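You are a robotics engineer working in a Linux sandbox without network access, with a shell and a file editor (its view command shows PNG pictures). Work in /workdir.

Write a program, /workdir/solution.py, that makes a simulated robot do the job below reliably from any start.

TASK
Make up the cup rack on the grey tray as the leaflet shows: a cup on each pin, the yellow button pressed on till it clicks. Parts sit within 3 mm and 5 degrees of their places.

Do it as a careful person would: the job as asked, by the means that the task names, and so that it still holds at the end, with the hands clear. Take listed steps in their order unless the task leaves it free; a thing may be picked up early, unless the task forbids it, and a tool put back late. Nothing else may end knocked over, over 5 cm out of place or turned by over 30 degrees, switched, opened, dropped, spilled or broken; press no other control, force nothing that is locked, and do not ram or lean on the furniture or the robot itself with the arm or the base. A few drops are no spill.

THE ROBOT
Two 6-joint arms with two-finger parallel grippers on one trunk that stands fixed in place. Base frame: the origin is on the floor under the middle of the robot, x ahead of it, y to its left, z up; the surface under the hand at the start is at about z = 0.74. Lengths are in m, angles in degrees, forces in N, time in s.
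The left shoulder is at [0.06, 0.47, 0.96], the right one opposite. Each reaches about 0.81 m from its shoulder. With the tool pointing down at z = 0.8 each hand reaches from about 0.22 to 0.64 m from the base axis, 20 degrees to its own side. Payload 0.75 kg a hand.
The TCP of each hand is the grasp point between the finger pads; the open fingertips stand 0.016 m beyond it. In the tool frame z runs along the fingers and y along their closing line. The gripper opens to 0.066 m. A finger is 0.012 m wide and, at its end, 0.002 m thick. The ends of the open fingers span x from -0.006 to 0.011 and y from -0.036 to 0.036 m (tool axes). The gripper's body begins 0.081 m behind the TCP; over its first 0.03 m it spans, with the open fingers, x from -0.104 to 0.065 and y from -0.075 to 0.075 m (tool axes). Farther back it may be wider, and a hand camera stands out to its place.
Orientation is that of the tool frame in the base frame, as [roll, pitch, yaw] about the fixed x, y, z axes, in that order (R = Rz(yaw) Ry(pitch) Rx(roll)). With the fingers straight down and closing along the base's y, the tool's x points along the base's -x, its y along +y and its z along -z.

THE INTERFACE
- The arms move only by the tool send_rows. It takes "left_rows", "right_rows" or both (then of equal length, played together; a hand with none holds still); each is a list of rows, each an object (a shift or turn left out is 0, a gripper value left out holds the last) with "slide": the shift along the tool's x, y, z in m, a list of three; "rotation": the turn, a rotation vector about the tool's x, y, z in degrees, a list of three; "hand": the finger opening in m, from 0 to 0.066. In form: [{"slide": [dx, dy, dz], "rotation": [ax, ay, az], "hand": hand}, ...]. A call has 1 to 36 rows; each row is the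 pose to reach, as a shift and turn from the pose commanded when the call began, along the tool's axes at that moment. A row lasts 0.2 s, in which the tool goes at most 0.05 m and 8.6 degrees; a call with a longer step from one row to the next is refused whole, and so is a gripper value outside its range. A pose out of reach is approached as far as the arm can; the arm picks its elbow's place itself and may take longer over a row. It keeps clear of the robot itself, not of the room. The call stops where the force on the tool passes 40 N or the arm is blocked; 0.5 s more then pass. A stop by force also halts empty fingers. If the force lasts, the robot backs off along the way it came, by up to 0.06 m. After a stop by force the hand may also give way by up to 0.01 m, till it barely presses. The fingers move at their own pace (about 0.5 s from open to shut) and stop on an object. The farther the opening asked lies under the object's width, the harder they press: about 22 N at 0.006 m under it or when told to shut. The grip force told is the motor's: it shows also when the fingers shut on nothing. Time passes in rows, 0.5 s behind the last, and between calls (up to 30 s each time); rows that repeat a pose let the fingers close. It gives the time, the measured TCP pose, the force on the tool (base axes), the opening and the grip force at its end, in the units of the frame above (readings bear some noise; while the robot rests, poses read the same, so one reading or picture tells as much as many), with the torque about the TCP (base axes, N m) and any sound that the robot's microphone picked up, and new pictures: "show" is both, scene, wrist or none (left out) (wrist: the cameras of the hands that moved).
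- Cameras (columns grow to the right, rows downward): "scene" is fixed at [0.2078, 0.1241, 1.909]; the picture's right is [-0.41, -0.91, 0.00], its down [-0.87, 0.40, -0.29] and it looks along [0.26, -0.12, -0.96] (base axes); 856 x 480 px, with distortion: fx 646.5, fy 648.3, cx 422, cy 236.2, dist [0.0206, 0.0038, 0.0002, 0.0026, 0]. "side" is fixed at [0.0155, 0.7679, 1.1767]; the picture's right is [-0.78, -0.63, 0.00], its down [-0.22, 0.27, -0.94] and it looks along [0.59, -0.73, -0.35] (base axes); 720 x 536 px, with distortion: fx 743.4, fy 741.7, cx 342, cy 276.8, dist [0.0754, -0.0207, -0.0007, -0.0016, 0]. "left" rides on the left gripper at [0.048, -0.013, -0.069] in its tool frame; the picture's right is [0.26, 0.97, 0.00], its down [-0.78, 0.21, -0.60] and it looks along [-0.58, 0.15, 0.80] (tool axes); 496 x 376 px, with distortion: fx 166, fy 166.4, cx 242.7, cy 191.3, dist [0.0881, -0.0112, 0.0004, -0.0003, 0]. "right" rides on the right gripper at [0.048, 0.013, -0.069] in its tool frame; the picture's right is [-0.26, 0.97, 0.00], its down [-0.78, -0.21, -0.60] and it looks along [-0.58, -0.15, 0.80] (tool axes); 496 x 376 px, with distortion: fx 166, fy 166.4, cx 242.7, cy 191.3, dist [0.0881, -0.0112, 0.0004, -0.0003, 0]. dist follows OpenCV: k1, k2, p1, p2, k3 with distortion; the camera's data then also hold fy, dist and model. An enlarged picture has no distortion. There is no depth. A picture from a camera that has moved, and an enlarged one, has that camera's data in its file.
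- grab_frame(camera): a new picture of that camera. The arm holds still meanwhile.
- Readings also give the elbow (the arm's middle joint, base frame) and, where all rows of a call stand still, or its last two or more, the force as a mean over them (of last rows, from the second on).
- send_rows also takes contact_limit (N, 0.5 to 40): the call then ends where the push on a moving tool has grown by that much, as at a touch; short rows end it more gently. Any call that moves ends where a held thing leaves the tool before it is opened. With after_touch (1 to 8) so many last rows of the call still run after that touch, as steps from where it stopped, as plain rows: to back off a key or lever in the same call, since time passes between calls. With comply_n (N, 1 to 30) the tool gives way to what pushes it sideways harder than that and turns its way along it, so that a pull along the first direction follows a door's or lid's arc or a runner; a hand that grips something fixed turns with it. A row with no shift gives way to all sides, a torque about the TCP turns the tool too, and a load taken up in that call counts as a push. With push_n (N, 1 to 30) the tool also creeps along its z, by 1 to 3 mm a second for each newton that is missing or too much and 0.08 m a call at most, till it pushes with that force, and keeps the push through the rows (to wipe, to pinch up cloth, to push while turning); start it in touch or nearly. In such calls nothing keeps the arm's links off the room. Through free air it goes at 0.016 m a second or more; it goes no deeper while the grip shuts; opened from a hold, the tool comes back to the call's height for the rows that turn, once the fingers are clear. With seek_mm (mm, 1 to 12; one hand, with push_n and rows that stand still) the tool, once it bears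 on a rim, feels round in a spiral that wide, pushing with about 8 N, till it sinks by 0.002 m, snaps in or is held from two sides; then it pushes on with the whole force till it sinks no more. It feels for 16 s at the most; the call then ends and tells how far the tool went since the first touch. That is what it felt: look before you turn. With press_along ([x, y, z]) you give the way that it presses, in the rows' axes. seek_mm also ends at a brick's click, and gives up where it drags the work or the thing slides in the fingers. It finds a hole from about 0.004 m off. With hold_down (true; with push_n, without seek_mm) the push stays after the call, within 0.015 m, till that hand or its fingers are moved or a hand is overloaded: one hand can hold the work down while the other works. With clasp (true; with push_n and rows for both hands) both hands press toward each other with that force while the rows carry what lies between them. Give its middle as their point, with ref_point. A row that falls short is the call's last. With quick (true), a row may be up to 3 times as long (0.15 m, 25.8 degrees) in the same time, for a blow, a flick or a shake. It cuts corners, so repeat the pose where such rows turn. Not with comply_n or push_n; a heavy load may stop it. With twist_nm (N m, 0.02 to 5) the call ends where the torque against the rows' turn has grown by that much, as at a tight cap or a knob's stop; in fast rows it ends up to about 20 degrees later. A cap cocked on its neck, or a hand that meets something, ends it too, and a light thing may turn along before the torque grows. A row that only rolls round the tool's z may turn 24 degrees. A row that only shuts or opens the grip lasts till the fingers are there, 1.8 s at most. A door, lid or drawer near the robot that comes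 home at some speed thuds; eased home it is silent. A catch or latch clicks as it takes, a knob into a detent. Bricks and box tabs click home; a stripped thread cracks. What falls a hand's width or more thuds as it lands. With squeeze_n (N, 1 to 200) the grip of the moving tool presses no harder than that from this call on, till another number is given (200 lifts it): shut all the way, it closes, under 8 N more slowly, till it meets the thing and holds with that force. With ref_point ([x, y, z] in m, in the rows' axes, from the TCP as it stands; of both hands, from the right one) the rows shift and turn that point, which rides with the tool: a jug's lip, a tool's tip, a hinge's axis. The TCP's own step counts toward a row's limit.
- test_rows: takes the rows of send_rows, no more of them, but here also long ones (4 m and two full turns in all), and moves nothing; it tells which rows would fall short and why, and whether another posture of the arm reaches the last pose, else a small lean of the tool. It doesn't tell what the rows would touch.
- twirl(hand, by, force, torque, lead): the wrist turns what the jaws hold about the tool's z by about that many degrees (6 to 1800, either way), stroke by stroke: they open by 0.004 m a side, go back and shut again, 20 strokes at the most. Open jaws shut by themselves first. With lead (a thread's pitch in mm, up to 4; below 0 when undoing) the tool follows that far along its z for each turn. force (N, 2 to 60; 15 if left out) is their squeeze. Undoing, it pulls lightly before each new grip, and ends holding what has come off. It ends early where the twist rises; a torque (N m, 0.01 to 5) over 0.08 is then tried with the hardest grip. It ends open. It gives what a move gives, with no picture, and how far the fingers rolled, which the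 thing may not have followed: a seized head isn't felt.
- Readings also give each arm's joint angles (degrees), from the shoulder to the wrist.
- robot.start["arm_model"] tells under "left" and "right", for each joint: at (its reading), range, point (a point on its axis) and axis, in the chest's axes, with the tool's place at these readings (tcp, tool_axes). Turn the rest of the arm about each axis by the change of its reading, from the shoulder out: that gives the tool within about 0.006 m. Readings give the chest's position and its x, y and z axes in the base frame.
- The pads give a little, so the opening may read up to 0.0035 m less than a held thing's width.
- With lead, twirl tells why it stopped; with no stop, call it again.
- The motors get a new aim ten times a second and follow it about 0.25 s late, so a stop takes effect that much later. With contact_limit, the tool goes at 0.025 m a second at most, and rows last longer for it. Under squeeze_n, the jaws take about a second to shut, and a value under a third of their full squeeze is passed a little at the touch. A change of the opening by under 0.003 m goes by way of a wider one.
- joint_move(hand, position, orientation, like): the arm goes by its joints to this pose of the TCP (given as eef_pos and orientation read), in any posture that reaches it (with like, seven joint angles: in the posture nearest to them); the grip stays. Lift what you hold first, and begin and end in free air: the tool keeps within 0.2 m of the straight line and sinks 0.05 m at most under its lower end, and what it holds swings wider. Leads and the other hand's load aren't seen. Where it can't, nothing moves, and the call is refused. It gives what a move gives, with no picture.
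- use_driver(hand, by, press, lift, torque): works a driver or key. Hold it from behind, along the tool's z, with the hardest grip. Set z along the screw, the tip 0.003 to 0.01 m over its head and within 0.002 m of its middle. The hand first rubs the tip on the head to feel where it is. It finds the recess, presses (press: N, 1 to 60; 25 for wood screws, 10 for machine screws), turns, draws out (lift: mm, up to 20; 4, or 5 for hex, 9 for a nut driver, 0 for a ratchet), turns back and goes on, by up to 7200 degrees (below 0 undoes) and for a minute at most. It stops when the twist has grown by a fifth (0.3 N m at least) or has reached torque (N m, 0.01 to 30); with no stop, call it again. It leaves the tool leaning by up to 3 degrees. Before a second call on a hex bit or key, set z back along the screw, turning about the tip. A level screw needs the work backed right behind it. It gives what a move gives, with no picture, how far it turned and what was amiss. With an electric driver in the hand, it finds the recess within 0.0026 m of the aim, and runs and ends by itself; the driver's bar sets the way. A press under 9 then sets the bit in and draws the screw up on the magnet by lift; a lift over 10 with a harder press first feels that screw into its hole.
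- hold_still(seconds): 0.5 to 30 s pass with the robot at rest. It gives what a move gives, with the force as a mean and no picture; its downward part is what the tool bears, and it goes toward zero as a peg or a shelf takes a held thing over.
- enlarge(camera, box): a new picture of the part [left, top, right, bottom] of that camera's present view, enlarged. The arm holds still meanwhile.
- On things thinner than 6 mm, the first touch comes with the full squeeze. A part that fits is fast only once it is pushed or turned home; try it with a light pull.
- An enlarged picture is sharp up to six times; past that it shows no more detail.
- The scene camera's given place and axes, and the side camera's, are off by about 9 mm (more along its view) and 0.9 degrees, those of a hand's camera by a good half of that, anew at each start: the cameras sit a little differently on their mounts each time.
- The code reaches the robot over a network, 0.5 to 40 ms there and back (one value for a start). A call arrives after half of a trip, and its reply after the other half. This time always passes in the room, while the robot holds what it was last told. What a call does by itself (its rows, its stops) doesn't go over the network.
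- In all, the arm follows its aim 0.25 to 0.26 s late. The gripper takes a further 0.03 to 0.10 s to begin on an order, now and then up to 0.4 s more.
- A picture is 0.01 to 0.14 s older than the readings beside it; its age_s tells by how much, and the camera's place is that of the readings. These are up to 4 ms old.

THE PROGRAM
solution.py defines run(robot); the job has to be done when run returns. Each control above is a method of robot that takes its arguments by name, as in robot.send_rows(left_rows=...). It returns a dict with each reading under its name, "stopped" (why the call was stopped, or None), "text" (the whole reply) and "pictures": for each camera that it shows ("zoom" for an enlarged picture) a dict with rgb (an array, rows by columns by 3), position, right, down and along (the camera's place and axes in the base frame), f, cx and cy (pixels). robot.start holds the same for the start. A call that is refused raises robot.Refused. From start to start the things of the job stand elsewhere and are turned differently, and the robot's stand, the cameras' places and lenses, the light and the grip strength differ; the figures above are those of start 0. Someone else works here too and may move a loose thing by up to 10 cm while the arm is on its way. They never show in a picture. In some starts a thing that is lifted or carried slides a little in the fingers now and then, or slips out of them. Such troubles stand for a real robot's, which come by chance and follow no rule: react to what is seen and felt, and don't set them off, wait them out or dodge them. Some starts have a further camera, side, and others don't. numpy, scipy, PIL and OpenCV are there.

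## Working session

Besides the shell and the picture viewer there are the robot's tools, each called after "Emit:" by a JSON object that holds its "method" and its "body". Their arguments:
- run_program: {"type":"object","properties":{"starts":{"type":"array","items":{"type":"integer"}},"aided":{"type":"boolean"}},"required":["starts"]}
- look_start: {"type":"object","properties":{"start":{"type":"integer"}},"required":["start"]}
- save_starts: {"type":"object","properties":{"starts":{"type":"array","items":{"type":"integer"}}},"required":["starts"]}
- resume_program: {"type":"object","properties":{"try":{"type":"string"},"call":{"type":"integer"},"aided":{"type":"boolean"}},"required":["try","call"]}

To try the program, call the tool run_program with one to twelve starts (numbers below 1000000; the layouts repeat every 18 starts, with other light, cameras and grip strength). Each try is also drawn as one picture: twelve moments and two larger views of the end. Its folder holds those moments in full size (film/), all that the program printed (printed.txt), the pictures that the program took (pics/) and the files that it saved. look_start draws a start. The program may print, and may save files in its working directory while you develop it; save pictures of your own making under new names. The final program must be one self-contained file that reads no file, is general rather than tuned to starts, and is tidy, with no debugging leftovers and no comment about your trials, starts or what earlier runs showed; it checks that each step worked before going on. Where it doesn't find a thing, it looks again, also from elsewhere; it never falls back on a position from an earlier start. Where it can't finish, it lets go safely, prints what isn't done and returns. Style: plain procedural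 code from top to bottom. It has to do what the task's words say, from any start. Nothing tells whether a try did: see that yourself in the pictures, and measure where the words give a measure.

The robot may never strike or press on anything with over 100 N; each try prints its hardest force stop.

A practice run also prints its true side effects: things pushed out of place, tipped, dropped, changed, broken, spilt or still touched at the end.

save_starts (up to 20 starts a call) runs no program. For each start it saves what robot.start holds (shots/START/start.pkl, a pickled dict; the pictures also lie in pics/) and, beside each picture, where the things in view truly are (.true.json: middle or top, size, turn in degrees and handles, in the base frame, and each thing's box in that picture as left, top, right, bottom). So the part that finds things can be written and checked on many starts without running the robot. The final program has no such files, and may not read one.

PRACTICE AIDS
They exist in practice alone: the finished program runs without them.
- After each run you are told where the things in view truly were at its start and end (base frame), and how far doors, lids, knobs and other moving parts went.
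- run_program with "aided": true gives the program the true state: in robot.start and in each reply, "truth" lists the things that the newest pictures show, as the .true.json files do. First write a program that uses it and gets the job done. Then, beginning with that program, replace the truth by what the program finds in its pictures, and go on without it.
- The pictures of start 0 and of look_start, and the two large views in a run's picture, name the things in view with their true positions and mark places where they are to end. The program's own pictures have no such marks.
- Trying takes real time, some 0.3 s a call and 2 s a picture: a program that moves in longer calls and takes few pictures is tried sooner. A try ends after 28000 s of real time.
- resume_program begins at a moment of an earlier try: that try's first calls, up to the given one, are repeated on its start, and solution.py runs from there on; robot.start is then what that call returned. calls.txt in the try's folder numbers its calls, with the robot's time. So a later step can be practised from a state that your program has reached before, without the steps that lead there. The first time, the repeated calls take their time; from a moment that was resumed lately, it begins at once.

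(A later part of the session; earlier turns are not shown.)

```bash
cd /workdir; cat src/h_handle.py
```

```text
# ---------------------------------------------------------------- taking and setting down

def corners_of(name, frame=None):
    corners = np.vstack([part["corners"] for part in SHAPES[BODIES[name]["kind"]]["solids"]])
    return carry(where(name) if frame is None else frame, corners)


def miss(hand, goal, point):
    """How far a point of the hand is from where it would be with the hand at the goal."""
    return carry(where(hand), point) - carry(goal, point)


def trim(robot, hand, point, target, within):
    """Brings a point of the hand sideways to a target, by small steps of the two joints that follow most finely."""
    arm, pair = ARMS[hand], np.eye(6)[[0, 4]]
    for _ in range(10):
        places = carry(true_pose(hand, arm["joints"] + np.vstack([0.01 * pair, np.zeros(6)])), [point])[:, 0, :2]
        error, rates = target[:2] - places[2], (places[:2] - places[2]) / 0.01
        if length(error) < within or not arm["aim known"]:
            break
        step = np.clip(np.linalg.solve(rates @ rates.T + (0.6 * MM) ** 2 * np.eye(2), rates @ error), -1, 1)
        step *= np.abs(step) > (0.025, 0.07)
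        way = np.r_[np.sign(step[0]) or arm["way"][0], arm["way"][1:]]
        aim = arm_joints(hand, arm["aim"]) + 0.8 * step @ pair + (way - arm["way"]) * PLAY
        send(robot, hand, arm_chain(hand, np.array([aim] * 2))[2])
        arm.update(way=way, lag=arm["lag"] + (aim_for(hand, arm["joints"], way) - aim) * pair.sum(0))


def steer(robot, hand, goal, point, within, height=2 * MM):
    """Takes the hand to a pose, with one point of it sideways within that distance of where it should be."""
    for _ in range(3):
        glide(robot, hand, goal, 0.012)
        error = miss(hand, goal, point)
        if abs(error[2]) < height and length(error[:2]) < 5 * MM:
            break
    trim(robot, hand, point, carry(goal, point), within)


def holding(hand, kind):
    return abs(READING[hand + "_grip_width"] / MM - PARTS[kind]["width"] - 1) < 6


def see_load(hand, views):
    """Finds how the held part lies in the fingers, through which it may have slid; tells whether it was found."""
    name = ARMS[hand]["holds"]
    before, grip = BODIES[name]["pose"], where(hand) @ pad(BODIES[name]["kind"])
    near = slack_about(name, grip, slack((2, 0.6, 2), (1.5, 4, 1.5)))
    far = slack_about(name, grip, slack((5, 1, 5), (3, 10, 3)))
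    best, frame = 0.46, before
    for spread, tries in ((near, 2000), (near + slack((0, 0, 18), 0), 6000), (far + slack((0, 0, 12), 0), 12000)):
        if best < 0.68:
            BODIES[name]["pose"] = before
            share = overall(locate(views, [name], {name: spread}, 0.72, 3, tries)[0])
            if share > best + 0.04:
                best, frame = share, BODIES[name]["pose"]
    BODIES[name]["pose"] = frame
    return best > 0.5


def see_part(robot, hand, name, give):
    """Looks at a standing part with a hand's camera; tells whether it is there."""
    views = hand_views(robot, hand, None if name == "bar" else corners_of(name))
    matches = sight(hand, views, name, looseness(name, give))
    return name in matches and matches[name][1] > 0.5


def approach(robot, plan, opening):
    """Brings the open hand to its planned pose on a part, looking twice; tells whether the part is there."""
    hand, name, grip = plan["hand"], plan["name"], plan["grip"]
    kind = BODIES[name]["kind"]
    back, middle = stand_off(kind, plan["height"]), pad(kind)[:3, 3]
    if not park(robot, HANDS[hand == "left"]) or not travel(robot, hand, where(name) @ grip @ back, opening):
        return False
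    if not see_part(robot, hand, name, 4):
        return False
    joints = joints_for(hand, where(name) @ grip)
    if leeway(hand, joints) < -5 or clearance(hand, joints[None], opening, [name])[0] < -MM:
        return False
    steer(robot, hand, where(name) @ grip @ twist(0.8 * untwist(back)), middle, 3 * MM, 4 * MM)
    glide(robot, hand, where(name) @ grip @ pose((0, 0, -11 * MM)))
    if not see_part(robot, hand, name, 1.5):
        glide(robot, hand, where(hand) @ back)
        return False
    steer(robot, hand, where(name) @ grip @ pose((0, 0, -6 * MM * ("end" in plan))), middle, 1.3 * MM, 1.5 * MM)
    return True


def pick(robot, plan):
    """Takes a part as planned and lifts it; gives the seat that it came from, if it is in the hand."""
    hand, name = plan["hand"], plan["name"]
    kind = BODIES[name]["kind"]
    if not approach(robot, plan, PARTS[kind]["opening"] * MM):
        return None
    resting, home = where(name), (BODIES[name]["parent"], BODIES[name]["pose"])
    set_grip(robot, hand, 0)
    if holding(hand, kind):
        start = where(hand)
        attach(name, hand, start @ inverse(plan["hold"]))
        ARMS[hand]["holds"] = name
        if kind == "bar":
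            start = resting @ plan["tip"] @ plan["hold"]
            ARMS[hand]["bears"] = 2
            glide(robot, hand, start, free=False)
        ARMS[hand]["bears"] = PARTS[kind]["weight"]
        any(glide(robot, hand, raised(start, PARTS[kind]["lift"] * MM), 0.006) for _ in range(3))
        if holding(hand, kind):
            return home
        attach(name, home[0], resting)
    let_go(robot, hand, plan)
    return None


def slide_bar(robot, plan):
    """Draws the bar over the table with the fingertips in two of its holes."""
    hand = plan["hand"]
    if not approach(robot, plan, OPEN):
        return False
    glide(robot, hand, where("bar") @ plan["grip"], 0.005, free=False)
    ARMS[hand]["bears"] = -4
    glide(robot, hand, where("bar") @ plan["grip"], 0.005, free=False)
    attach("bar", hand)
    glide(robot, hand, plan["end"] @ plan["grip"], 0.008, free=False)
    attach("bar", None, pose((*where("bar")[:2, 3], TABLE), turn("z", heading(where("bar")[:3, 0]))))
    ARMS[hand]["bears"] = 0
    glide(robot, hand, raised(where(hand), 0.015), 0.008, free=False)
    glide(robot, hand, where(hand) @ pose((0, 0, -0.035)))
    return see_part(robot, hand, "bar", 8)


def over_seat(hand, seat, height):
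    """The hand's pose that has its load at a height over a seat."""
    return raised(seat_pose(seat), height) @ inverse(BODIES[ARMS[hand]["holds"]]["pose"])


def height_over(name, seat):
    return where(name)[2, 3] - seat_pose(seat)[2, 3]


def off_seat(name, seat):
    """How far a part is from its seat: the bar by the height of its ends, the others by their feet."""
    if name == "bar":
        return np.abs(carry(inverse(seat_pose(seat)) @ where(name), [(0, -0.17, 0), (0, 0.17, 0)])[:, 2]).max()
    return length(where(name)[:3, 3] - seat_pose(seat)[:3, 3])


def look_over(robot, hand, seat):
    """Finds the held part in the hand and the hand over the seat; tells whether the seat is there."""
    name = ARMS[hand]["holds"]
    kind = BODIES[name]["kind"]
    around = carry(seat_pose(seat), [(x, y, depth_of(kind, seat)) for x in (-0.03, 0.03) for y in (-0.03, 0.03)])
    views = hand_views(robot, hand, None if kind == "bar" else np.vstack([around, where(name)[:3, 3]]))
    if not see_load(hand, views):
        return False
    root = lineage(seat[0])[-1] if seat[0] else None
    matches = sight(hand, views, root, slack((1.5, 1.5, 0), (0, 0, 0.5)))
    return not root or (overall({name: matches.get(name, (0, 0)) for name in with_riders(root)}) > 0.5
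                        and matches.get(seat[0], (0, 1))[1] > 0.3)


def centre(robot, hand, seat):
    """Brings the held part, by sight, to just over the mouth of its seat; tells whether it is there."""
    name = ARMS[hand]["holds"]
    kind = BODIES[name]["kind"]
    within = PARTS[kind]["within"] * MM if seat[0] else 4 * MM
    for height, allowed in ((12 * MM, 3 * within), (4 * MM, within)):
        if not holding(hand, kind) or not look_over(robot, hand, seat):
            return False
        steer(robot, hand, over_seat(hand, seat, depth_of(kind, seat) + height), BODIES[name]["pose"][:3, 3],
              allowed, 2 * MM + height / 4)
    return True


def slip_on(robot, hand, seat):
    """Lets a cup down its pin till it hangs just over the flange, clear of the pin; tells whether it got there."""
    name = ARMS[hand]["holds"]
    for height in (40 * MM, 5 * MM):
        inside = (depth_of("cup", seat) - 10 * MM - height) / 2 * UP
        steer(robot, hand, over_seat(hand, seat, height), carry(BODIES[name]["pose"], inside), 0.8 * MM, 6 * MM)
        look_over(robot, hand, seat)
    for _ in range(5):
        ends = carry(inverse(seat_pose(seat)) @ where(name), [0 * inside, 2 * inside])[:, :2]
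        if length(ends).max() < MM or not holding(hand, "cup"):
            break
        if length(ends[1] - ends[0]) > 1.3 * MM:
            glide(robot, hand, over_seat(hand, seat, 5 * MM), 0.005)
        trim(robot, hand, carry(BODIES[name]["pose"], inside), seat_pose(seat)[:3, 3], 0.5 * MM)
        look_over(robot, hand, seat)
    return off_seat(name, seat) < 15 * MM


def set_down(robot, hand, seat):
    """Rests the held part lightly in or on its seat; tells whether it is seen to be there."""
    name = ARMS[hand]["holds"]
    kind = BODIES[name]["kind"]
    if depth_of(kind, seat) > 20 * MM:
        glide(robot, hand, over_seat(hand, seat, 4 * MM), 0.01, free=False)
    ARMS[hand]["bears"] = PARTS[kind]["rests"]
    glide(robot, hand, over_seat(hand, seat, -3 * MM), 0.003, free=False)
    look_over(robot, hand, seat)
    return off_seat(name, seat) < (6 if seat[0] else 18) * MM


def lower(robot, hand, seat):
    """Brings the held part down into or onto its seat; tells whether it is seen to be there."""
    name = ARMS[hand]["holds"]
    kind = BODIES[name]["kind"]
    depth, blind = depth_of(kind, seat), 0
    finish = slip_on if kind == "cup" and seat[0] else set_down
    for _ in range(6):
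        if not centre(robot, hand, seat):
            blind += 1
        else:
            glide(robot, hand, over_seat(hand, seat, max(depth - 11 * MM, -2 * MM)), 0.005, free=False)
            entered = height_over(name, seat) < (depth - 5 * MM if seat[0] else 15 * MM)
            if entered and finish(robot, hand, seat) and holding(hand, kind):
                return True
        if not holding(hand, kind):
            break
        ARMS[hand]["bears"] = PARTS[kind]["weight"]
        glide(robot, hand, raised(where(hand), depth + (14 + 20 * blind) * MM - height_over(name, seat)), 0.008)
        if blind > 1:
            break
    return False


def plumb(robot, hand, seat):
    """A pin that is let go aslant rocks back and shakes the rack; so it is first held lightly and set upright."""
    name = ARMS[hand]["holds"]
    set_grip(robot, hand, 0, squeeze_n=1)
    for _ in range(4):
        look_over(robot, hand, seat)
        held = carry(BODIES[name]["pose"], (inverse(BODIES[name]["pose"]) @ pad("pin"))[2, 3] * UP)
        target = (seat_pose(seat)[:3, 3] + carry(where(name), depth_of("pin", seat) * UP)) / 2
        if length((carry(where(hand), held) - target)[:2]) < 0.72 * MM:
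            break
        trim(robot, hand, held, target, 0.45 * MM)


def press(robot, hand, seat):
    """Pushes the held button down, harder and harder, till it clicks; tells whether it did."""
    goal = shifted(where(hand), seat_pose(seat)[:3, 3] - where("button")[:3, 3] - 2 * MM * UP)
    for push in range(3, 22, 3):
        if not clicked():
            ARMS[hand]["bears"] = -push
            glide(robot, hand, goal, 0.005, free=False)
    return clicked()


def clicked():
    return bool(SOUNDS) and SOUNDS[-1] != "pop"


def let_go(robot, hand, plan):
    """Takes the load off the arm, opens the fingers by stages, so that nothing is jolted, and backs off."""
    kind = BODIES[plan["name"]]["kind"]
    if abs(ARMS[hand]["bears"]) > 4:
        ARMS[hand]["bears"] = 0
        glide(robot, hand, where(hand), 0.008, free=False)
    if holding(hand, kind):
        set_grip(robot, hand, set_grip(robot, hand, 0, squeeze_n=1) + 4 * MM)
    set_grip(robot, hand, (PARTS[kind]["opening"] - 3) * MM, squeeze_n=200)
    ARMS[hand].update(holds=None, bears=0)
    glide(robot, hand, where(hand) @ stand_off(kind, plan["height"]), 0.012)


def spin_for(hand, seat, planned):
    """Chooses, for the way in which a round part really lies in the hand, from which side to set it down."""
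    name = ARMS[hand]["holds"]
    held = inverse(BODIES[name]["pose"])
    cost, grip = round_station(hand, name, seat_pose(seat), depth_of(BODIES[name]["kind"], seat) + 20 * MM, held)
    if not np.isfinite(cost):
        grip = pose(axes=turn("z", facing(planned) - facing(held))) @ held
    BODIES[name]["pose"] = inverse(grip)


def put(robot, hand, seat, planned):
    """Carries the held part to a seat and sets it there, still held; tells whether that worked."""
    kind = BODIES[ARMS[hand]["holds"]]["kind"]
    for _ in range(7):
        if not holding(hand, kind):
            break
        see_load(hand, hand_views(robot, hand))
        if kind in ROUND:
            spin_for(hand, seat, planned)
        if travel(robot, hand, over_seat(hand, seat, depth_of(kind, seat) + 24 * MM)):
            return lower(robot, hand, seat)
    return False


def is_seated(robot, hand, name, seat):
    """Looks whether a part that was let go lies as it should; if not, it counts as loose where it is."""
    if not seat[0]:
        see_part(robot, hand, name, 3)
        return True
    views = hand_views(robot, hand, None if name == "bar" else corners_of(name))
    matches = sight(hand, views, name, slack((1.5, 1.5, 4), (1, 1, 0.5)))
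    if name in matches and matches[name][1] > 0.5 and off_seat(name, seat) > 4 * MM:
        attach(name, None)
        return False
    attach(name, seat[0], seat_pose(seat))
    return True


def move_part(robot, plan, seat):
    """Takes a part to a seat, or else back to where it came from; tells whether it got to the seat."""
    hand, name = plan["hand"], plan["name"]
    home = pick(robot, plan)
    if not home:
        return False
    SOUNDS.clear()
    done = put(robot, hand, seat, plan["hold"]) and (name != "button" or not seat[0] or press(robot, hand, seat))
    if not done and holding(hand, BODIES[name]["kind"]):
        seat = home
        put(robot, hand, home, plan["grip"])
    if not holding(hand, BODIES[name]["kind"]):
        attach(name, None, NOWHERE)
        let_go(robot, hand, plan)
        return False
    if BODIES[name]["kind"] == "pin" and seat[0]:
        plumb(robot, hand, seat)
    attach(name, seat[0], seat_pose(seat))
    let_go(robot, hand, plan)
    return is_seated(robot, hand, name, seat) and done
```

```bash
cd /workdir; cat src/i_survey.py
```

```text
# ---------------------------------------------------------------- finding things on the table

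CELL = 2.5 * MM
LAST_SEEN = {}
GRID = np.stack(np.meshgrid(np.arange(0.18, 0.84, CELL), np.arange(-0.8, 0.8, CELL), TABLE), -1)[:, :, 0]


def set_up_things(robot):
    add_body("scene camera", None, camera_pose(robot.start["pictures"]["scene"]))
    add_body("stand", "stand", pose(TABLE * UP))
    for name in ("tray", "leaflet", "bar", "block", "button"):
        add_body(name, name, NOWHERE)
    for number, (parent, frame) in enumerate(sockets(), 1):
        add_body(f"pin {number}", "pin", frame, parent)
        add_body(f"cup {number}", "cup", NOWHERE)


def from_above(view, height):
    """A view as it would look from straight above, for what lies at one height over the table."""
    if ("above", height) not in view:
        pixels = project(view, carry(inverse(where(view["camera"])), GRID + height * UP))
        view["above", height] = {"image": colours(view["image"], pixels), "valid": in_picture(view, pixels)}
    return view["above", height]


def yellowness(rgb):
    return (rgb[..., :2].min(-1) - rgb[..., 2]) / (rgb.sum(-1) + 20)


def right_colour(flat, kind):
    """Where in a view from above the colour suits the top of a kind of thing."""
    rgb = flat["image"]
    usual = np.median(rgb[flat["valid"]].mean(-1)) if flat["valid"].any() else 0
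    if kind == "bar":
        return cv2.dilate(rgb.mean(-1), np.ones((9, 9))) < usual
    if kind == "cup":
        whiteness = cv2.dilate(2 * rgb.min(-1) - rgb.max(-1), np.ones((7, 7)))
        return cv2.erode(whiteness, np.ones((5, 5))) > 0.9 * usual
    if kind == "button":
        yellow = yellowness(rgb)
        around = cv2.circle(np.zeros((21, 21), np.uint8), (10, 10), 10, 1)
        return cv2.erode(yellow, np.ones((5, 5))) > np.maximum(1.5 * cv2.dilate(yellow, around), 0.15)
    return True


def scan(view, kind, count):
    """The likeliest poses for a kind of thing that stands on the table, by its level top edges."""
    rows = SHAPES[kind]["edges"]
    rows = rows[(np.abs(rows[:, 5]) < 0.01) & (np.maximum(rows[:, 8], rows[:, 11]) > 0.9)]
    rows = rows[np.searchsorted(np.cumsum(rows[:, 15]), (np.arange(90) + 0.5) / 90 * rows[:, 15].sum())]
    heights = np.round(rows[:, 2] / (8 * MM)) * 8 * MM
    border, maps, round_part = 80, {}, kind in ("cup", "button")
    for height in set(heights):
        flat = from_above(view, height)
        maps[height] = np.pad(edge_maps(flat, 2 - round_part) * flat["valid"],
                              ((0, 0), (border, border), (border, border)))
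    normals = np.cross(UP, rows[:, 3:6])
    signs = np.sign((normals * rows[:, 12:15]).sum(1).round(6))
    angles = np.arctan2(normals[:, 1], normals[:, 0]) + np.pi * (signs < 0)
    best, yaws = np.zeros(GRID.shape[:2], np.float32), np.zeros(GRID.shape[:2])
    for yaw in (0,) if round_part else range(-90, 90, 2):
        layers = np.round((angles + np.radians(yaw)) * 6 / np.pi).astype(int) % 12 + 12 * (signs == 0)
        cells = np.round(rows[:, :3] @ turn("z", yaw).T / CELL).astype(int) + border
        score = np.zeros_like(best)
        for height, layer, (x, y, _) in zip(heights, layers, cells):
            score += maps[height][layer, y:y + len(best), x:x + best.shape[1]]
        best, yaws = np.maximum(best, score), np.where(score > best, yaw, yaws)
    best *= right_colour(from_above(view, heights[0]), kind)
    peaks = np.argwhere((best > 0) & (best == cv2.dilate(best, np.ones((11, 11)))))
    peaks = sorted(map(tuple, peaks), key=lambda peak: -best[peak])[:count]
    return [pose(GRID[peak], turn("z", yaws[peak])) for peak in peaks]


def find(view, name, frames):
    """Tries a lost thing at each of some poses, and leaves it where it matches the view best, if well enough."""
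    kind, names = BODIES[name]["kind"], with_riders(name)
    camera = BODIES[view["camera"]]["pose"]
    planar = {name: slack((4, 4, 0), (0, 0, 2))}
    best, best_frame = 0.73 if kind == "cup" else 0.6, NOWHERE
    for frame in frames:
        attach(name, None, frame)
        if gap(raised(frame, 0.01)[None, None, :3, 3], names)[0] < 0.008:
            continue
        shown = fit([view], names, planar)[0][name][0]
        frame = where(name)
        share = overall(fit([view], names, {**planar, view["camera"]: slack((0, 0, 12), 0)}, (2, 1.5, 1.5))[0])
        BODIES[view["camera"]]["pose"] = camera
        if share > best and shown > {"button": 5, "cup": 12}.get(kind, 40):
            best, best_frame = share, frame
    attach(name, None, best_frame)


def find_lost(view):
    """Seeks every lost thing that stands on the table."""
    for kind in ("tray", "leaflet", "block", "bar", "button", "cup"):
        names = [name for name in named(kind) if lost(name) and not BODIES[name]["parent"]]
        if names and kind != "leaflet":
            frames = scan(view, kind, 16 if kind == "cup" else 8)
            if kind in ("tray", "block"):
                frames += [frame @ pose(axes=turn("z", 180)) for frame in frames]
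            for name in names:
                find(view, name, frames)
        elif names and not lost("tray"):
            attach("leaflet", None, where("tray") @ pose((0.19, 0, 0)))
            find(view, "leaflet", search(view, names, "leaflet", slack((45, 90, 0), (0, 0, 4)), 4, 30000))


def laid(kind, place, azimuth, angle):
    """A round part's pose on the table, with its middle over a place and its axis tilted toward an azimuth."""
    frame = pose(place, turn("ZY", azimuth, angle)) @ pose(-PARTS[kind]["top"] / 2 * MM * UP)
    return raised(frame, TABLE - carry(frame, SKINS[kind])[:, 2].min())


def changed_places(view):
    """Where on the table the scene differs from the last one in which no part was missing or fallen."""
    change = cv2.GaussianBlur(length(view["image"] - LAST_SEEN["image"]), (0, 0), 1)
    flat = from_above({**view, "image": (change > 20).astype(np.float32)}, 15 * MM)
    amount = cv2.GaussianBlur(flat["image"] * flat["valid"], (0, 0), 8)
    peaks = np.argwhere((amount > 0.1) & (amount == cv2.dilate(amount, np.ones((33, 33)))))
    return [GRID[peak] for peak in sorted(map(tuple, peaks), key=lambda peak: -amount[peak])[:6]]


def settle(name, eye):
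    """Moves a part along the line of sight till it rests on the table or on other things; on its side it may tip."""
    figures, middle, skin_points = PARTS[BODIES[name]["kind"]], middle_of(name), SKINS[BODIES[name]["kind"]]
    if on_its_side(name):
        angles, heights, overlap = figures["lies"] + np.arange(-36, 37, 3), np.arange(10, 70, 1.5), 3 * MM
    else:
        angles, heights, overlap = 180 * fallen(name), figures["top"] / 2 + np.arange(0, 45, 0.5), 0.6 * MM
    angles, heights = (values.ravel() for values in np.meshgrid(angles, heights))
    ray = eye - middle[:3, 3]
    frames = pose(middle[:3, 3] + (TABLE + heights * MM - middle[2, 3])[:, None] * ray / ray[2],
                  turn("ZY", heading(middle[:3, 2]), angles)) @ pose(-figures["top"] / 2 * MM * UP)
    free = gap(carry(frames, skin_points[::2]), [name], 0.005) > -overlap
    costs = np.where(free, heights + 0.2 * np.abs(angles - tilt(middle)), np.inf)
    attach(name, None, frames[costs.argmin()] if free.any() else NOWHERE)


def button_likeness(view):
    """How well the colours suit the button's pose (0 to 1): it is yellow, with a plain top and a socket underneath."""
    into = inverse(where(view["camera"])) @ where("button")
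    underside = inverse(into)[2, 3] < 0
    middle = np.vstack([radius * ring(12) for radius in (1, 3, 5, 7)]) + PARTS["button"]["top"] * (not underside) * UP
    body, end = (colours(view["image"], project(view, carry(into, points))) for points in (SKINS["button"], middle * MM))
    plain = np.ptp(end.sum(1)) < 0.15 * end.sum(1).mean()
    return (np.median(yellowness(body)) > 0.12) * (1 if plain != underside else 0.6)


def try_pose(view, name, frame, thorough):
    """Fits a lost part from a rough pose; gives how well it matches there, and the pose."""
    attach(name, None, frame)
    if thorough:
        locate([view], [name], {name: looseness(name, 7)}, 0.9, 3, 4000)
    if thorough or not on_its_side(name):
        settle(name, where(view["camera"])[:3, 3])
    shown, share = fit([view], [name], {name: looseness(name, 2 if thorough else 5)}, (6, 4, 3, 2, 1.5, 1.5))[0][name]
    if name == "button":
        share *= button_likeness(view)
    return share * min(shown / (0.6 * PARTS[BODIES[name]["kind"]]["top"] + 10), 1), where(name)


def rough_poses(view, name, place):
    """The likeliest poses of a lost part near a place: on its side, upright or upside down."""
    kind = BODIES[name]["kind"]
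    attitudes = [(azimuth, PARTS[kind]["lies"]) for azimuth in range(0, 360, 15)] + [(0, 0)] + [(0, 180)] * (kind != "pin")
    seeds = []
    for attitude in attitudes:
        attach(name, None, laid(kind, place, *attitude))
        spread, count = (slack((20, 20, 0), (0, 0, 6)), 1) if on_its_side(name) else (slack((30, 30, 0), 0), 6)
        seeds += search(view, [name], name, slack_about(name, pose(place), spread), count, 1500 * count)
    return seeds


def find_fallen(robot, view):
    """Seeks the lost round parts, in any attitude, at the places where the scene has changed."""
    names = [name for name in missing() if BODIES[name]["kind"] in ROUND and not BODIES[name]["parent"]]
    places = changed_places(view) if names and LAST_SEEN else []
    closer = [(place, zoomed(robot, "scene", view, place[None], 3.5, 3.5)) for place in places]
    for name in names:
        rough = [(*try_pose(close, name, seed, False), close)
                 for place, close in closer for seed in rough_poses(close, name, place)]
        rough.sort(key=lambda entry: -entry[0])
        fine = [try_pose(close, name, frame, True) for _, frame, close in rough[:6]]
        attach(name, None, max(fine + [(0.55, NOWHERE)], key=itemgetter(0))[1])


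def seats(kind):
    """Where the parts of a kind belong: on what, and at which pose in its frame. The outermost come first."""
    places = {"bar": [("tray", (0, 0, 20))], "button": [("tray", (*STUD, 18))],
              "pin": [("bar", (0, y, 1)) for y in HOLES],
              "cup": [(pin, (0, 0, 58)) for pin in named("pin") if BODIES[pin]["parent"] == "bar"]}[kind]
    return sorted([(parent, pose(np.array(place) * MM)) for parent, place in places],
                  key=lambda seat: -abs(seat_pose(seat)[1, 3]))


def sockets():
    return [("block", pose(np.r_[socket, 13] * MM)) for socket in SOCKETS]


def sitter(seat):
    """The name of the part that is at a seat, if any."""
    return next((name for name, body in BODIES.items()
                 if body["parent"] == seat[0] and length(body["pose"][:3, 3] - seat[1][:3, 3]) < 0.01), None)


def shows(view, name, least, unseen):
    """Whether a view shows a thing about where it is taken to be; `unseen` is the answer where it is hidden."""
    before, rides = BODIES[name]["pose"], BODIES[name]["parent"] is not None
    shown, share = fit([view], [name], {name: looseness(name, 2) + slack(0, (rides, rides, 0))}, (5, 3, 2, 1.5, 1.5))[0][name]
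    if rides or length(BODIES[name]["pose"][:3, 3] - before[:3, 3]) < 3 * MM:
        BODIES[name]["pose"] = before
    return share > least if shown > 5 else unseen


def check_riders(robot, view, root):
    """Checks the parts in the block or on the tray, and tries the lost ones at the empty places there."""
    close = zoomed(robot, "scene", view, np.vstack([corners_of(root), corners_of(root) + 0.14 * UP]), 2, 5)
    free = {root: slack((3, 3, 0), (0, 0, 1.5)), "scene camera": slack((5, 5, 12), 0.2)}
    before = poses_of(free)
    fit([close], with_riders(root), free, (9, 7, 5, 3, 2, 1.5))
    for name in sorted(with_riders(root), key=lambda name: -len(lineage(name)))[:-1]:
        if len(with_riders(name)) == 1 and not shows(close, name, 0.33, True):
            attach(name, None, NOWHERE)
    for name in [name for kind in PARTS for name in named(kind) if lost(name) and not BODIES[name]["parent"]]:
        kind = BODIES[name]["kind"]
        for seat in seats(kind) + sockets() * (kind == "pin"):
            if lost(name) and root in lineage(seat[0]) and not sitter(seat):
                attach(name, seat[0], seat_pose(seat))
                if not shows(close, name, 0.47, False):
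                    attach(name, None, NOWHERE)
    set_poses(before)


def look_from_above(robot):
    """Checks all that is known in the scene camera's picture, and seeks there what is not."""
    for hand in HANDS:
        park(robot, hand)
    view = make_view(take(robot.grab_frame(camera="scene"))["pictures"]["scene"], "scene camera")
    known = [name for name in standing() if name != "stand" and not BODIES[name]["parent"]]
    if known:
        fit([view], known, {"scene camera": slack(2, 0.1)})
    for name in known:
        if not shows(view, name, 0.5, True):
            attach(name, None, NOWHERE)
    find_fallen(robot, view)
    find_lost(view)
    if not known:
        found = [name for name in standing() if name != "stand"]
        free = {name: slack((4, 4, 0), (0, 0, 2)) for name in found if not BODIES[name]["parent"]}
        fit([view], found, {"scene camera": slack((9, 9, 12), 0.9), **free}, (3, 2, 2, 1.5, 1.5, 1.5))
    for root in ("block", "tray"):
        if not lost(root):
            check_riders(robot, view, root)
    return view


def look_with_hand(robot, hand, swing):
    """Looks over the table from high up; tells whether the hand's camera and its place were found."""
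    azimuth = swing * np.sign(SHOULDER[hand][1])
    goal = pose(SHOULDER[hand] + turn("z", azimuth) @ (0.38, 0, 0.04), tool_axes(azimuth, 10))
    if not park(robot, HANDS[hand == "left"]) or not travel(robot, hand, goal, OPEN):
        return False
    view = hand_views(robot, hand)[0]
    ARMS[hand]["camera found"] = ARMS[hand]["camera found"] or fit_camera_to_fingers(view, hand) > 0.8
    placed = ARMS[hand]["camera found"] and bool(sight(hand, [view]))
    if placed or lost("tray"):
        find_lost(view)
    return placed


def missing():
    return [name for name in BODIES if lost(name) and name not in ("leaflet", "block")]


def survey(robot):
    """Looks over the table; while something is missing, also more closely and from the hands."""
    view = look_from_above(robot)
    for x, y in ((x, y) for y in (0, 0.3, -0.3, 0.6, -0.6) for x in (0.65, 0.35)):
        if missing():
            find_lost(zoomed(robot, "scene", view, np.array([(x, y, TABLE)]), 2.5, 2.5))
    for swing, hand in ((swing, hand) for swing in (-45, -5, -70) for hand in HANDS):
        if missing():
            look_with_hand(robot, hand, swing)
    if not LAST_SEEN or not missing() and not any(map(fallen, standing())):
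        LAST_SEEN["image"] = view["image"]
```

```bash
cd /workdir; cat src/j_job.py src/e_look.py; cat dev/sub.py
```

```text
# ---------------------------------------------------------------- the job

RELAY_COST = 5


def table_spots(name):
    """Free places on the table, between the two arms, as seats; the roomiest near the middle come first."""
    spots = np.array([(x, y, TABLE) for x in np.arange(0.27, 0.48, 0.04) for y in np.arange(-0.2, 0.21, 0.04)])
    room = gap(spots[:, None] + np.outer((0.015, 0.06), UP), [name], 0.06)
    order = np.argsort(length(spots - (0.35, 0, TABLE)) - 5 * room)
    return [(None, pose(spot)) for spot in spots[order[room[order] > 0.04]]]


def cheapest(plans):
    return min([{"cost": np.inf}, *plans], key=itemgetter("cost"))


def plan_relay(names, relays, goals):
    """The first of two moves that take one of some like parts to a goal."""
    tolls = [RELAY_COST + plan_round(names[0], seat_pose(relay), goals)["cost"] for relay in relays]
    return cheapest(plan_round(name, where(name), relays, tolls) for name in names)


def plan_righting(name):
    """The move that stands a fallen part up, or else one that lays it so that the next move can."""
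    kind, spots = BODIES[name]["kind"], table_spots(name)
    goals = spots[:36:3]
    if kind == "pin":
        goals = [seat for seat in seats(kind) * (undone()[0] == kind) + sockets() if not lost(seat[0]) and not sitter(seat)]
    best = plan_round(name, where(name), goals)
    if best["cost"] < RELAY_COST + 7:
        return best
    frames = [laid(kind, frame[:3, 3], azimuth, PARTS[kind]["lies"])
              for _, frame in spots[:24:6] for azimuth in range(0, 360, 45)]
    relays = [(None, frame) for frame in frames if gap(corners_of(name, raised(frame, 0.01))[None], [name])[0] > 0.02]
    return cheapest([best, plan_relay([name], relays, goals)])


def plan_clearing():
    """A move to a free place for a cup that would be hard to get at behind the full rack, if there is one."""
    add_body("full rack", "full rack", pose(), "tray")
    cups = [name for name in named("cup") if not lost(name) and not fallen(name) and not BODIES[name]["parent"]]
    hard = [name for name in cups if plan_round(name, where(name), [(None, where(name))])["cost"] > 8 and SETBACKS[name] < 2]
    del BODIES["full rack"]
    return cheapest(plan_round(name, where(name), table_spots(name)[:3]) for name in hard)


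def plan_next(kind):
    """The move that fills the outermost empty seat; where no hand reaches both ends, the first half of it."""
    order = seats(kind)
    if kind == "pin" and not any(map(sitter, order)):
        best = plan_clearing()
        if "hand" in best:
            SETBACKS[best["name"]] += 1
            return best
    first = next(number for number, seat in enumerate(order) if not sitter(seat))
    goal, later = order[first], order[first + 1:]
    loose = [name for name in named(kind) if not lost(name) and not fallen(name) and name not in map(sitter, order)]
    passing = [sitter(seat) for seat in later if kind == "pin" and sitter(seat)]
    best = cheapest(plan_round(name, where(name), [goal]) for name in loose + passing)
    if best["cost"] < RELAY_COST + 2 or not loose:
        return best
    relays = [seat for seat in later[::-1] if not sitter(seat)][:2] if kind == "pin" else table_spots(loose[0])[:4]
    return cheapest([best, plan_relay(loose, relays, [goal])])


def mount_bar(robot):
    """Sets the bar into the cradles; where it lies too far off to be lifted, it is first drawn nearer."""
    seat = seats("bar")[0]
    if (where("bar")[:3, 1] @ where("tray")[:3, 1]) < 0:
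        attach("bar", None, where("bar") @ pose(axes=turn("z", 180)))
    plan = plan_bar(where("bar"), seat_pose(seat))
    if plan["cost"] > 6 and SETBACKS["slides"] < 3:
        slide = plan_slide(seat_pose(seat), plan["cost"] - 1.5)
        if "end" in slide:
            SETBACKS["slides"] += 1
            return slide_bar(robot, slide)
    return try_plan(robot, dict(plan, seat=seat))


def try_plan(robot, plan):
    """Carries a plan out; one that fails is dearer the next time."""
    if "hand" not in plan:
        return False
    if move_part(robot, plan, plan["seat"]):
        return True
    SETBACKS.update([(plan["name"], plan["hand"]), (plan["name"], plan["hand"], plan["lean"])])
    return False


def undone():
    """The kinds of part that are not all in their places, in the leaflet's order."""
    return [kind for kind in PARTS if sum(bool(sitter(seat)) for seat in seats(kind)) < len(named(kind))]


def next_step(robot):
    """Does the next thing that is due, with fallen parts first where they are in reach; tells whether it worked."""
    kind = undone()[0]
    if lost("tray"):
        return False
    plan = cheapest(plan_righting(name) for name in standing() if fallen(name))
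    if plan["cost"] < 20:
        return try_plan(robot, plan)
    if kind == "bar":
        return not lost("bar") and mount_bar(robot)
    return try_plan(robot, cheapest([plan, plan_next(kind)]))


def run(robot):
    set_up_arms(robot)
    set_up_things(robot)
    look_from_above(robot)
    for hand in HANDS:
        any(look_with_hand(robot, hand, swing) for swing in (-42, -20, -60, 0))
    failures = 0
    for _ in range(60):
        survey(robot)
        if not undone() or failures > 6:
            break
        failures = 0 if next_step(robot) else failures + 1
    for hand in HANDS:
        park(robot, hand)
    for kind in undone():
        print(f"Not done: {len(named(kind)) - sum(bool(sitter(seat)) for seat in seats(kind))} x {kind} not in place.")
# ---------------------------------------------------------------- looking with a hand's camera

NOWHERE = pose((0, 0, -9))


def zoomed(robot, camera, view, points, least=2.0, most=3.0):
    """An enlarged view of the part of a view in which the given points of the room lie."""
    pixels = project(view, carry(inverse(where(view["camera"])), points))
    pixels = np.clip(pixels, 0, view["size"])
    half = view["size"] / np.clip((view["size"] / (np.ptp(pixels, axis=0) + 16)).min(), least, most) / 2
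    middle = np.clip((pixels.min(0) + pixels.max(0)) / 2, half, view["size"] - half)
    corners = [int(round(value)) for value in (*(middle - half), *(middle + half))]
    return make_view(take(robot.enlarge(camera=camera, box=corners))["pictures"]["zoom"], view["camera"])


def hand_views(robot, hand, points=None):
    views = [make_view(take(robot.grab_frame(camera=hand))["pictures"][hand], hand + " camera")]
    if points is not None:
        views.append(zoomed(robot, hand, views[0], points))
    return views


def fit_camera_to_fingers(view, hand):
    """Finds how the camera sits on the hand from the outline of the open fingers."""
    fingers = [hand + "+", hand + "-"]
    view = dict(view, image=np.maximum(view["image"], np.percentile(view["image"], 24, axis=(0, 1)).astype(np.float32)))
    return overall(locate([view], fingers, {hand + " camera": slack(4.5, 0.4)}, 0.93, 4, 10000)[0])


def lost(name):
    """A thing whose place isn't known is kept far under the floor."""
    return where(name)[2, 3] < 0


def standing():
    """The things whose place is known, that are not part of the robot and not in a hand."""
    return [name for name in BODIES if BODIES[name]["kind"] in SHAPES and lineage(name)[-1] not in HANDS and not lost(name)]


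def fallen(name):
    return BODIES[name]["kind"] in ROUND and tilt(where(name)) > 20


def on_its_side(name):
    return fallen(name) and tilt(where(name)) < 160


def middle_of(name):
    """The frame in the middle of a round part: z along its axis, y level."""
    frame = where(name)
    return pose(carry(frame, PARTS[BODIES[name]["kind"]]["top"] / 2 * MM * UP),
                turn("ZY", heading(frame[:3, 2]), tilt(frame)))


def looseness(name, give):
    """The slack of a thing that may have shifted by so many mm; a part on its side may also have swung or tipped."""
    if on_its_side(name):
        return slack_about(name, middle_of(name), slack((0.3 * give, give, give), (give, 0.5 * give, 0)))
    return slack((give, give, 0), (0, 0, 0.35 * give * (BODIES[name]["kind"] not in ROUND)))


def in_sight(view):
    """The parts that a view should show well enough to go by, each with the slack that it has."""
    slacks = {}
    for name in standing():
        if name not in ("leaflet", "stand") and samples(view, name)[:, 15].sum() > 6:
            slacks[name] = looseness(name, 0.3 if BODIES[name]["parent"] else 0.8 if name == "tray" else 1.5)
    return slacks


def sight(hand, views, stray=None, spread=None):
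    """Finds the hand's true pose among the things around it; a stray one may be off by `spread`.

    Gives how well each thing matched, or nothing where the hand wasn't found.
    """
    arm, slacks = ARMS[hand], in_sight(views[0])
    if sum(samples(view, name)[:, 15].sum() for view in views for name in slacks) < 60:
        return {}
    before = poses_of([hand, *slacks])
    if stray in slacks:
        slacks[stray] = spread
    best = {"rating": 0.53}
    for doubt in (arm["doubt"], arm["doubt"] + arm["first doubt"]):
        if best["rating"] > 0.6:
            break
        free = {hand: hand_slack(hand, doubt) + slack(0.3, 0.08), **slacks}
        wide = np.trace(free[hand][:3, :3]) > (9 * MM) ** 2
        matches, left = locate(views, list(slacks), free, *((0.85, 4, 16000) if wide else (0.7, 2, 3000)), stray)
        worst = min(matches, key=lambda name: matches[name][1] - 0.3 * (name == stray))
        rest = {name: match for name, match in matches.items() if name != worst}
        rating = max(overall(matches), (overall(rest) - 0.08) * (sum(shown for shown, _ in rest.values()) > 60))
        if rating - 0.08 * wide > best["rating"]:
            best = {"rating": rating - 0.08 * wide, "doubt": doubt, "left": left, "matches": matches,
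                    "poses": poses_of(name for name in before if name != worst or matches[name][1] > 0.45)}
        set_poses(before)
    if "poses" not in best:
        return {}
    set_poses(best["poses"])
    arm["doubt"] = best["doubt"]
    learn(hand, where(hand), best["left"] + slack(0.2, 0.05))
    return best["matches"]


def sub(f,a,b):
    f='/workdir/src/'+f; s=open(f).read(); assert s.count(a)==1,(f,a,s.count(a)); open(f,'w').write(s.replace(a,b))
def between(f,a,b,new):
    f='/workdir/src/'+f; s=open(f).read(); i=s.index(a); j=s.index(b,i+1) if b else len(s); open(f,'w').write(s[:i]+new+s[j:])
```

```bash
cd /workdir; cat dev/e6.py; cat dev/harness.py; cat dev/res.py; grep -n "PARTS = " -A14 src/*.py
```

```text
def run(robot):
    restore(robot,'046_start222',174); hand='left'; seat=('pin 4',pose((0,0,58*MM))); name='cup 5'; arm=ARMS[hand]
    def state():
        T=truth(robot); p=[t for t in T if t['name'][0]=='m'][-1]; c=[t for t in T if t['name'][0]=='t'][-1]
        return 'pin %d cup %d %s'%(p['tilt'],c['tilt'],(np.array(c['centre'])-np.array(p['centre']))*1e3-(0,0,31)),max(t['tilt'] for t in T)
    def timed(f,*a,**k):
        t0=time.time(); s0=READING['time']; f(*a,**k); return '%.1f/%.1f'%(time.time()-t0,READING['time']-s0)
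    for k in range(14):
        c0=_N['call']; P=where(hand)[:3,3]; est=(middle_of(name)[:3,3]-seat_pose(seat)[:3,3])*1e3-(0,0,44); tl=tilt(where(name))
        a=state()[0]; w=timed(set_grip,robot,hand,0); P1=where(hand)[:3,3]
        if k%2: o=timed(set_grip,robot,hand,0,squeeze_n=1)+' '+timed(lambda:set_grip(robot,hand,READING[hand+'_grip_width']+4*MM))
        else: o=''
        o+=' '+timed(set_grip,robot,hand,55*MM,squeeze_n=200); P2=where(hand)[:3,3]; h=shaking(robot); b,worst=state()
        note(k,a,'est',est,'%.1f'%tl,'still',w,(P1-P)*1e3,'open',o,(P2-P1)*1e3,'hold %.1f'%h,b,'calls',c0)
        if worst>1: return note('SHAKES')
        attach(name,None,seat_pose(seat)); set_grip(robot,hand,0,squeeze_n=2); set_grip(robot,hand,0,squeeze_n=200); attach(name,hand); see_load(hand,hand_views(robot,hand))
        glide(robot,hand,over_seat(hand,seat,95*MM),0.01); glide(robot,hand,shifted(over_seat(hand,seat,110*MM),RANDOM.normal(size=3)*(.006,.006,.003)),0.01)
        if not lower(robot,hand,seat): return note('no lower')

# ======== development harness (not part of the final program)
import pickle as _pk, time as _tm, copy as _cp, os as _os, traceback as _tb
np.set_printoptions(precision=1,suppress=True,linewidth=220)
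_T=open('trace.txt','w'); _S=[]; _N={'pic':0,'loc':0,'call':0}; _os.makedirs('ov',exist_ok=True); _t0=_tm.time()
def say(*a): print('[%d c%d %.0fs]'%(_N['loc'],_N['call'],_tm.time()-_t0),*a,file=_T,flush=True)
def _six(T): s=untwist(T); return np.r_[s[:3]*1e3,np.degrees(s[3:])]
def _overlay(view,names,s=1.5):
    im=np.clip(view['image'][:,:,::-1]*1.5,0,255).astype('u1'); im=cv2.resize(im,None,fx=s,fy=s,interpolation=cv2.INTER_CUBIC); im=cv2.copyMakeBorder(im,0,max(0,570-len(im)),0,0,0)[:570]
    for n in names:
        rows=samples(view,n)
        if not len(rows): continue
        _,px,nr,sg=in_image(view,inverse(where(view['camera']))@where(n),rows); off,cl=find_edges(view,px,nr,sg,1.5)
        for p,o,c in zip(px,off,cl):
            x,y=np.round((p+.5)*s-.5).astype(int); im[max(y,0):y+2,max(x,0):x+2]=(0,255,0) if c>.2 and abs(o)<1 else (0,200,255) if c>.2 else (0,0,255)
    return im
_mv=make_view
def make_view(picture,camera):
    v=_mv(picture,camera); _N['pic']+=1; v['id']=_N['pic']
    _pk.dump((dict(picture,rgb=cv2.imencode('.png',picture['rgb'],[16,1])[1]),camera),open('ov/p%03d.pkl'%v['id'],'wb')); return v
_loc=locate
def locate(views,names,free,*a,**k):
    _N['loc']+=1; _S.append((_N['loc'],_cp.deepcopy(BODIES),_cp.deepcopy(ARMS),[v['id'] for v in views],names,free,a,k)); b=next(iter(free)); P=BODIES[b]['pose']
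    m,left=_loc(views,names,free,*a,**k); _S[-1]+=({n:BODIES[n]['pose'] for n in free},)
    say('  locate',b,'%.2f'%overall(m),'step',_six(inverse(P)@BODIES[b]['pose']),'sd',np.sqrt(np.diag(left))*np.r_[[1e3]*3,[57.3]*3],' '.join('%s:%d/%.1f'%(n,*q) for n,q in m.items()))
    return m,left
class _Robot:
    def __init__(s,r): s._r=r
    def __getattr__(s,n):
        f=getattr(s._r,n)
        if n in('start','Refused'): return f
        def call(**k):
            r=f(**k); _N['call']+=1
            if n not in('grab_frame','enlarge') and not(_N.get('quiet') and not r['stopped']):
                h=k.get('hand') or ('left' if 'left_rows' in k else 'right'); opt={a:b for a,b in k.items() if a[-4:]!='rows'}
                if n=='send_rows': opt['n']=len(k[h+'_rows'])
                if n=='joint_move': opt={}
                extra=[l for l in r['text'].split('\n') if l.split(':')[0] not in r and l.strip()]
                say('   ',n,h[0],opt,'t%.0f'%r['time'],np.array(r[h+'_eef_pos'])*1e3,'F',r[h+'_wrist_force'],'w%.1f'%(r[h+'_grip_width']*1e3),r[h+'_grip_force'],(r['stopped'] or '')[:150],{a:b for a,b in r.items() if a not in s._r.start and 'mean force' not in a and 'allow a turn' not in a and 'stop' not in a} or '',extra or '')
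            return r
        return call
_F=[]; _fo=follow
def follow(robot,hand,path,*a,**k):
    arm=ARMS[hand]; b=(arm['joints'],arm['way'],arm['lag']); r=_fo(robot,hand,path,*a,**k); G=true_pose(hand,path[-1]); P=BODIES[arm['holds']]['pose'][:3,3] if arm['holds'] else np.zeros(3)
    _F.append((hand,b,path[-1],arm['joints'],arm_joints(hand,arm['aim']),arm['way'],arm['holds'],k.get('free',True),r,arm['bears'],READING[hand+'_wrist_force']))
    say('      err',(carry(where(hand),P)-carry(G,P))*1e3,'dq',(arm['joints']-path[-1])*10,'q',arm['joints'].round(0),'way',arm['way'].astype(int)); return r
def _wrap(name,before=None,after=None):
    f=globals().get(name)
    if f is None: return
    def w(*a,**k):
        if before: say('>>',name,before(*a,**k))
        r=f(*a,**k)
        if after: say('<<',name,after(r,*a,**k))
        return r
    globals()[name]=w
def _plan(p): return ' '.join('%s=%s'%(k,('%.1f'%v if isinstance(v,float) else v)) for k,v in p.items() if k in('name','hand','cost','lean','height','turn'))+(' seat %s %s'%(p['seat'][0],p['seat'][1][:3,3]*1e3) if 'seat' in p else '')
_wrap('try_plan',lambda r,p:_plan(p),lambda x,r,p:(x,p.get('name')))
_wrap('slide_bar',lambda r,p:_plan(p),lambda x,r,p:(x,_six(inverse(p['end'])@where('bar'))))
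_wrap('approach',None,lambda x,*a:x); _wrap('pick',None,lambda x,*a:bool(x)); _wrap('press',None,lambda x,*a:(x,SOUNDS))
_wrap('centre',None,lambda x,*a:x)
_sl=see_load
def see_load(hand,views):
    n=ARMS[hand]['holds']; P=BODIES[n]['pose']; r=_sl(hand,views); d=_six(inverse(P)@BODIES[n]['pose'])
    if not r or abs(d[2])>2.5 or np.abs(d[3:5]).max()>5: say('<< SLID',n,r,d[:5])
    return r
_wrap('travel',None,lambda x,r,h,*a:(x,h))
_wrap('lower',None,lambda x,r,h,seat:(x,_six(inverse(seat_pose(seat))@where(ARMS[h]['holds']))[:5]))
_wrap('off_seat',None,lambda x,n,seat:'%s %.1f %s'%(n,x*1e3,_six(inverse(seat_pose(seat))@where(n))[:5]))
_wrap('look_with_hand',None,lambda x,r,h,s:(x,h,s))
_wrap('find',None,lambda x,v,n,f:(n,'lost' if lost(n) else where(n)[:2,3]*1e3))
_wrap('changed_places',None,lambda x,v:np.array(x)[:,:2].tolist() if x else x)
def _att(T): return '%s az %.0f tilt %.0f'%(T[:3,3]*1e3,heading(T[:3,2]),tilt(T))
_tp=try_pose
def try_pose(v,n,f,th):
    r=_tp(v,n,f,th)
    if th: say('<< try_pose',n,'%.2f'%r[0],_att(r[1]),'from',_att(f))
    return r
_tr=trim
def trim(robot,hand,point,target,within):
    c=_N['call']; e=length((carry(where(hand),point)-target)[:2]); _N['quiet']=1; _tr(robot,hand,point,target,within); _N['quiet']=0
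    if _N['call']>c: say('      trim %.1f -> %.1f in %d'%(e*1e3,length((carry(where(hand),point)-target)[:2])*1e3,_N['call']-c),'z %.1f'%((carry(where(hand),point)-target)[2]*1e3))
_wrap('plumb',None,lambda x,r,h,seat:'lean %.1f'%tilt(inverse(seat_pose(seat))@where(ARMS[h]['holds'])))
_fit=fit; _L={}
def fit(views,names,*a,**k):
    r=_fit(views,names,*a,**k); _L['m']=r[0]; return r
_sh=shows; _SH=[]
def shows(view,name,*a):
    r=_sh(view,name,*a); _SH.append('%s:%d/%.2f%s'%(name,*_L['m'][name],'' if r else '!!')); return r
_lfa=look_from_above
def look_from_above(robot):
    _SH.clear(); v=_lfa(robot); _N['loc']+=1; _S.append((_N['loc'],_cp.deepcopy(BODIES),_cp.deepcopy(ARMS),[v['id']],[n for n in standing() if n!='stand'],{},(),{},{}))
    say('== survey',' '.join(_SH),'LOST',[n for n in BODIES if lost(n)]); return v
_run=run
def run(robot):
    try: _run(_Robot(robot))
    except Exception: say(_tb.format_exc()); raise
    finally: _pk.dump(_S,open('states.pkl','wb')); _pk.dump((BODIES,ARMS,_F),open('end.pkl','wb'))
import pickle, json
def run(robot):
    cases=json.load(open('/workdir/dev/case.json')); r,number=cases[:2]; drop=cases[2] if len(cases)>2 else None
    S=pickle.load(open('/workdir/runs/%s/states.pkl'%r,'rb')); e=[s for s in S if s[0]==number][0]
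    BODIES.update(e[1]); ARMS.update(e[2])
    for a in ARMS.values(): a.setdefault('aim known',False); a.setdefault('camera found',True)
    for n,p in e[-1].items(): BODIES[n]['pose']=p
    good=[s for s in S if s[0]<=number and s[5]=={} and all(b['pose'][2,3]>-1 and (b['kind'] not in ROUND or b['pose'][2,2]>.9) for b in s[1].values())][-1]
    p,c=pickle.load(open('/workdir/runs/%s/ov/p%03d.pkl'%(r,good[3][0]),'rb')); p['rgb']=cv2.imdecode(p['rgb'],1); LAST_SEEN['image']=make_view(p,c)['image']
    take(robot.hold_still(seconds=0.5))
    if drop:
        fo=follow; todo=list(drop)
        def dropping(robot,hand,path,*a,**k):
            if not (todo and ARMS[hand]['holds'] and len(path)==3 and 'width' in k): return fo(robot,hand,path,*a,**k)
            share=todo.pop(0)
            if share is None: return fo(robot,hand,path,*a,**k)
            stops=np.array([ARMS[hand]['joints'],*path]); n=int(share); mid=stops[n]+(share-n)*(stops[n+1]-stops[n])
            fo(robot,hand,list(path[:n])+[mid],*a,**k); say('>> try_plan DROP at',where(ARMS[hand]['holds'])[:3,3]*1e3); set_grip(robot,hand,OPEN); set_grip(robot,hand,0); return False
        globals()['follow']=dropping
    failures=0
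    for _ in range(int(open('/workdir/dev/steps').read())):
        survey(robot)
        if not undone() or failures>3: break
        failures=0 if next_step(robot) else failures+1
    for hand in HANDS: park(robot,hand)
    print(undone())
src/g_plan.py:107:PARTS = {"bar": dict(zip(FIGURES, (40, 18, (10,), 56, 15, 32, 22, 1.5, 6.5, 5, 90))),
src/g_plan.py-108-         "button": dict(zip(FIGURES, (26, 16, (10, 6), 46, 13, 40, 9, 0.7, 0, 0, 90))),
src/g_plan.py-109-         "pin": dict(zip(FIGURES, (16, 143, (88, 100, 112, 122), 36, 9, 50, 17, 0.6, 0.6, -1, 95.6))),
src/g_plan.py-110-         "cup": dict(zip(FIGURES, (40, 88, (56, 76, 37), 58, 9, 40, 85, 1.0, 0.3, -2, 92)))}
src/g_plan.py-111-SETBACKS = Counter()
src/g_plan.py-112-
src/g_plan.py-113-
src/g_plan.py-114-def pad(kind):
src/g_plan.py-115-    """The point between the fingers that is brought to a part's axis."""
src/g_plan.py-116-    return pose(np.array([3.4, 0, PARTS[kind]["pad"]]) * MM)
src/g_plan.py-117-
src/g_plan.py-118-
src/g_plan.py-119-def grip_pose(kind, axes, height):
src/g_plan.py-120-    """The hand's pose in the frame of a part."""
src/g_plan.py-121-    return pose(height * MM * UP, axes) @ inverse(pad(kind))
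```

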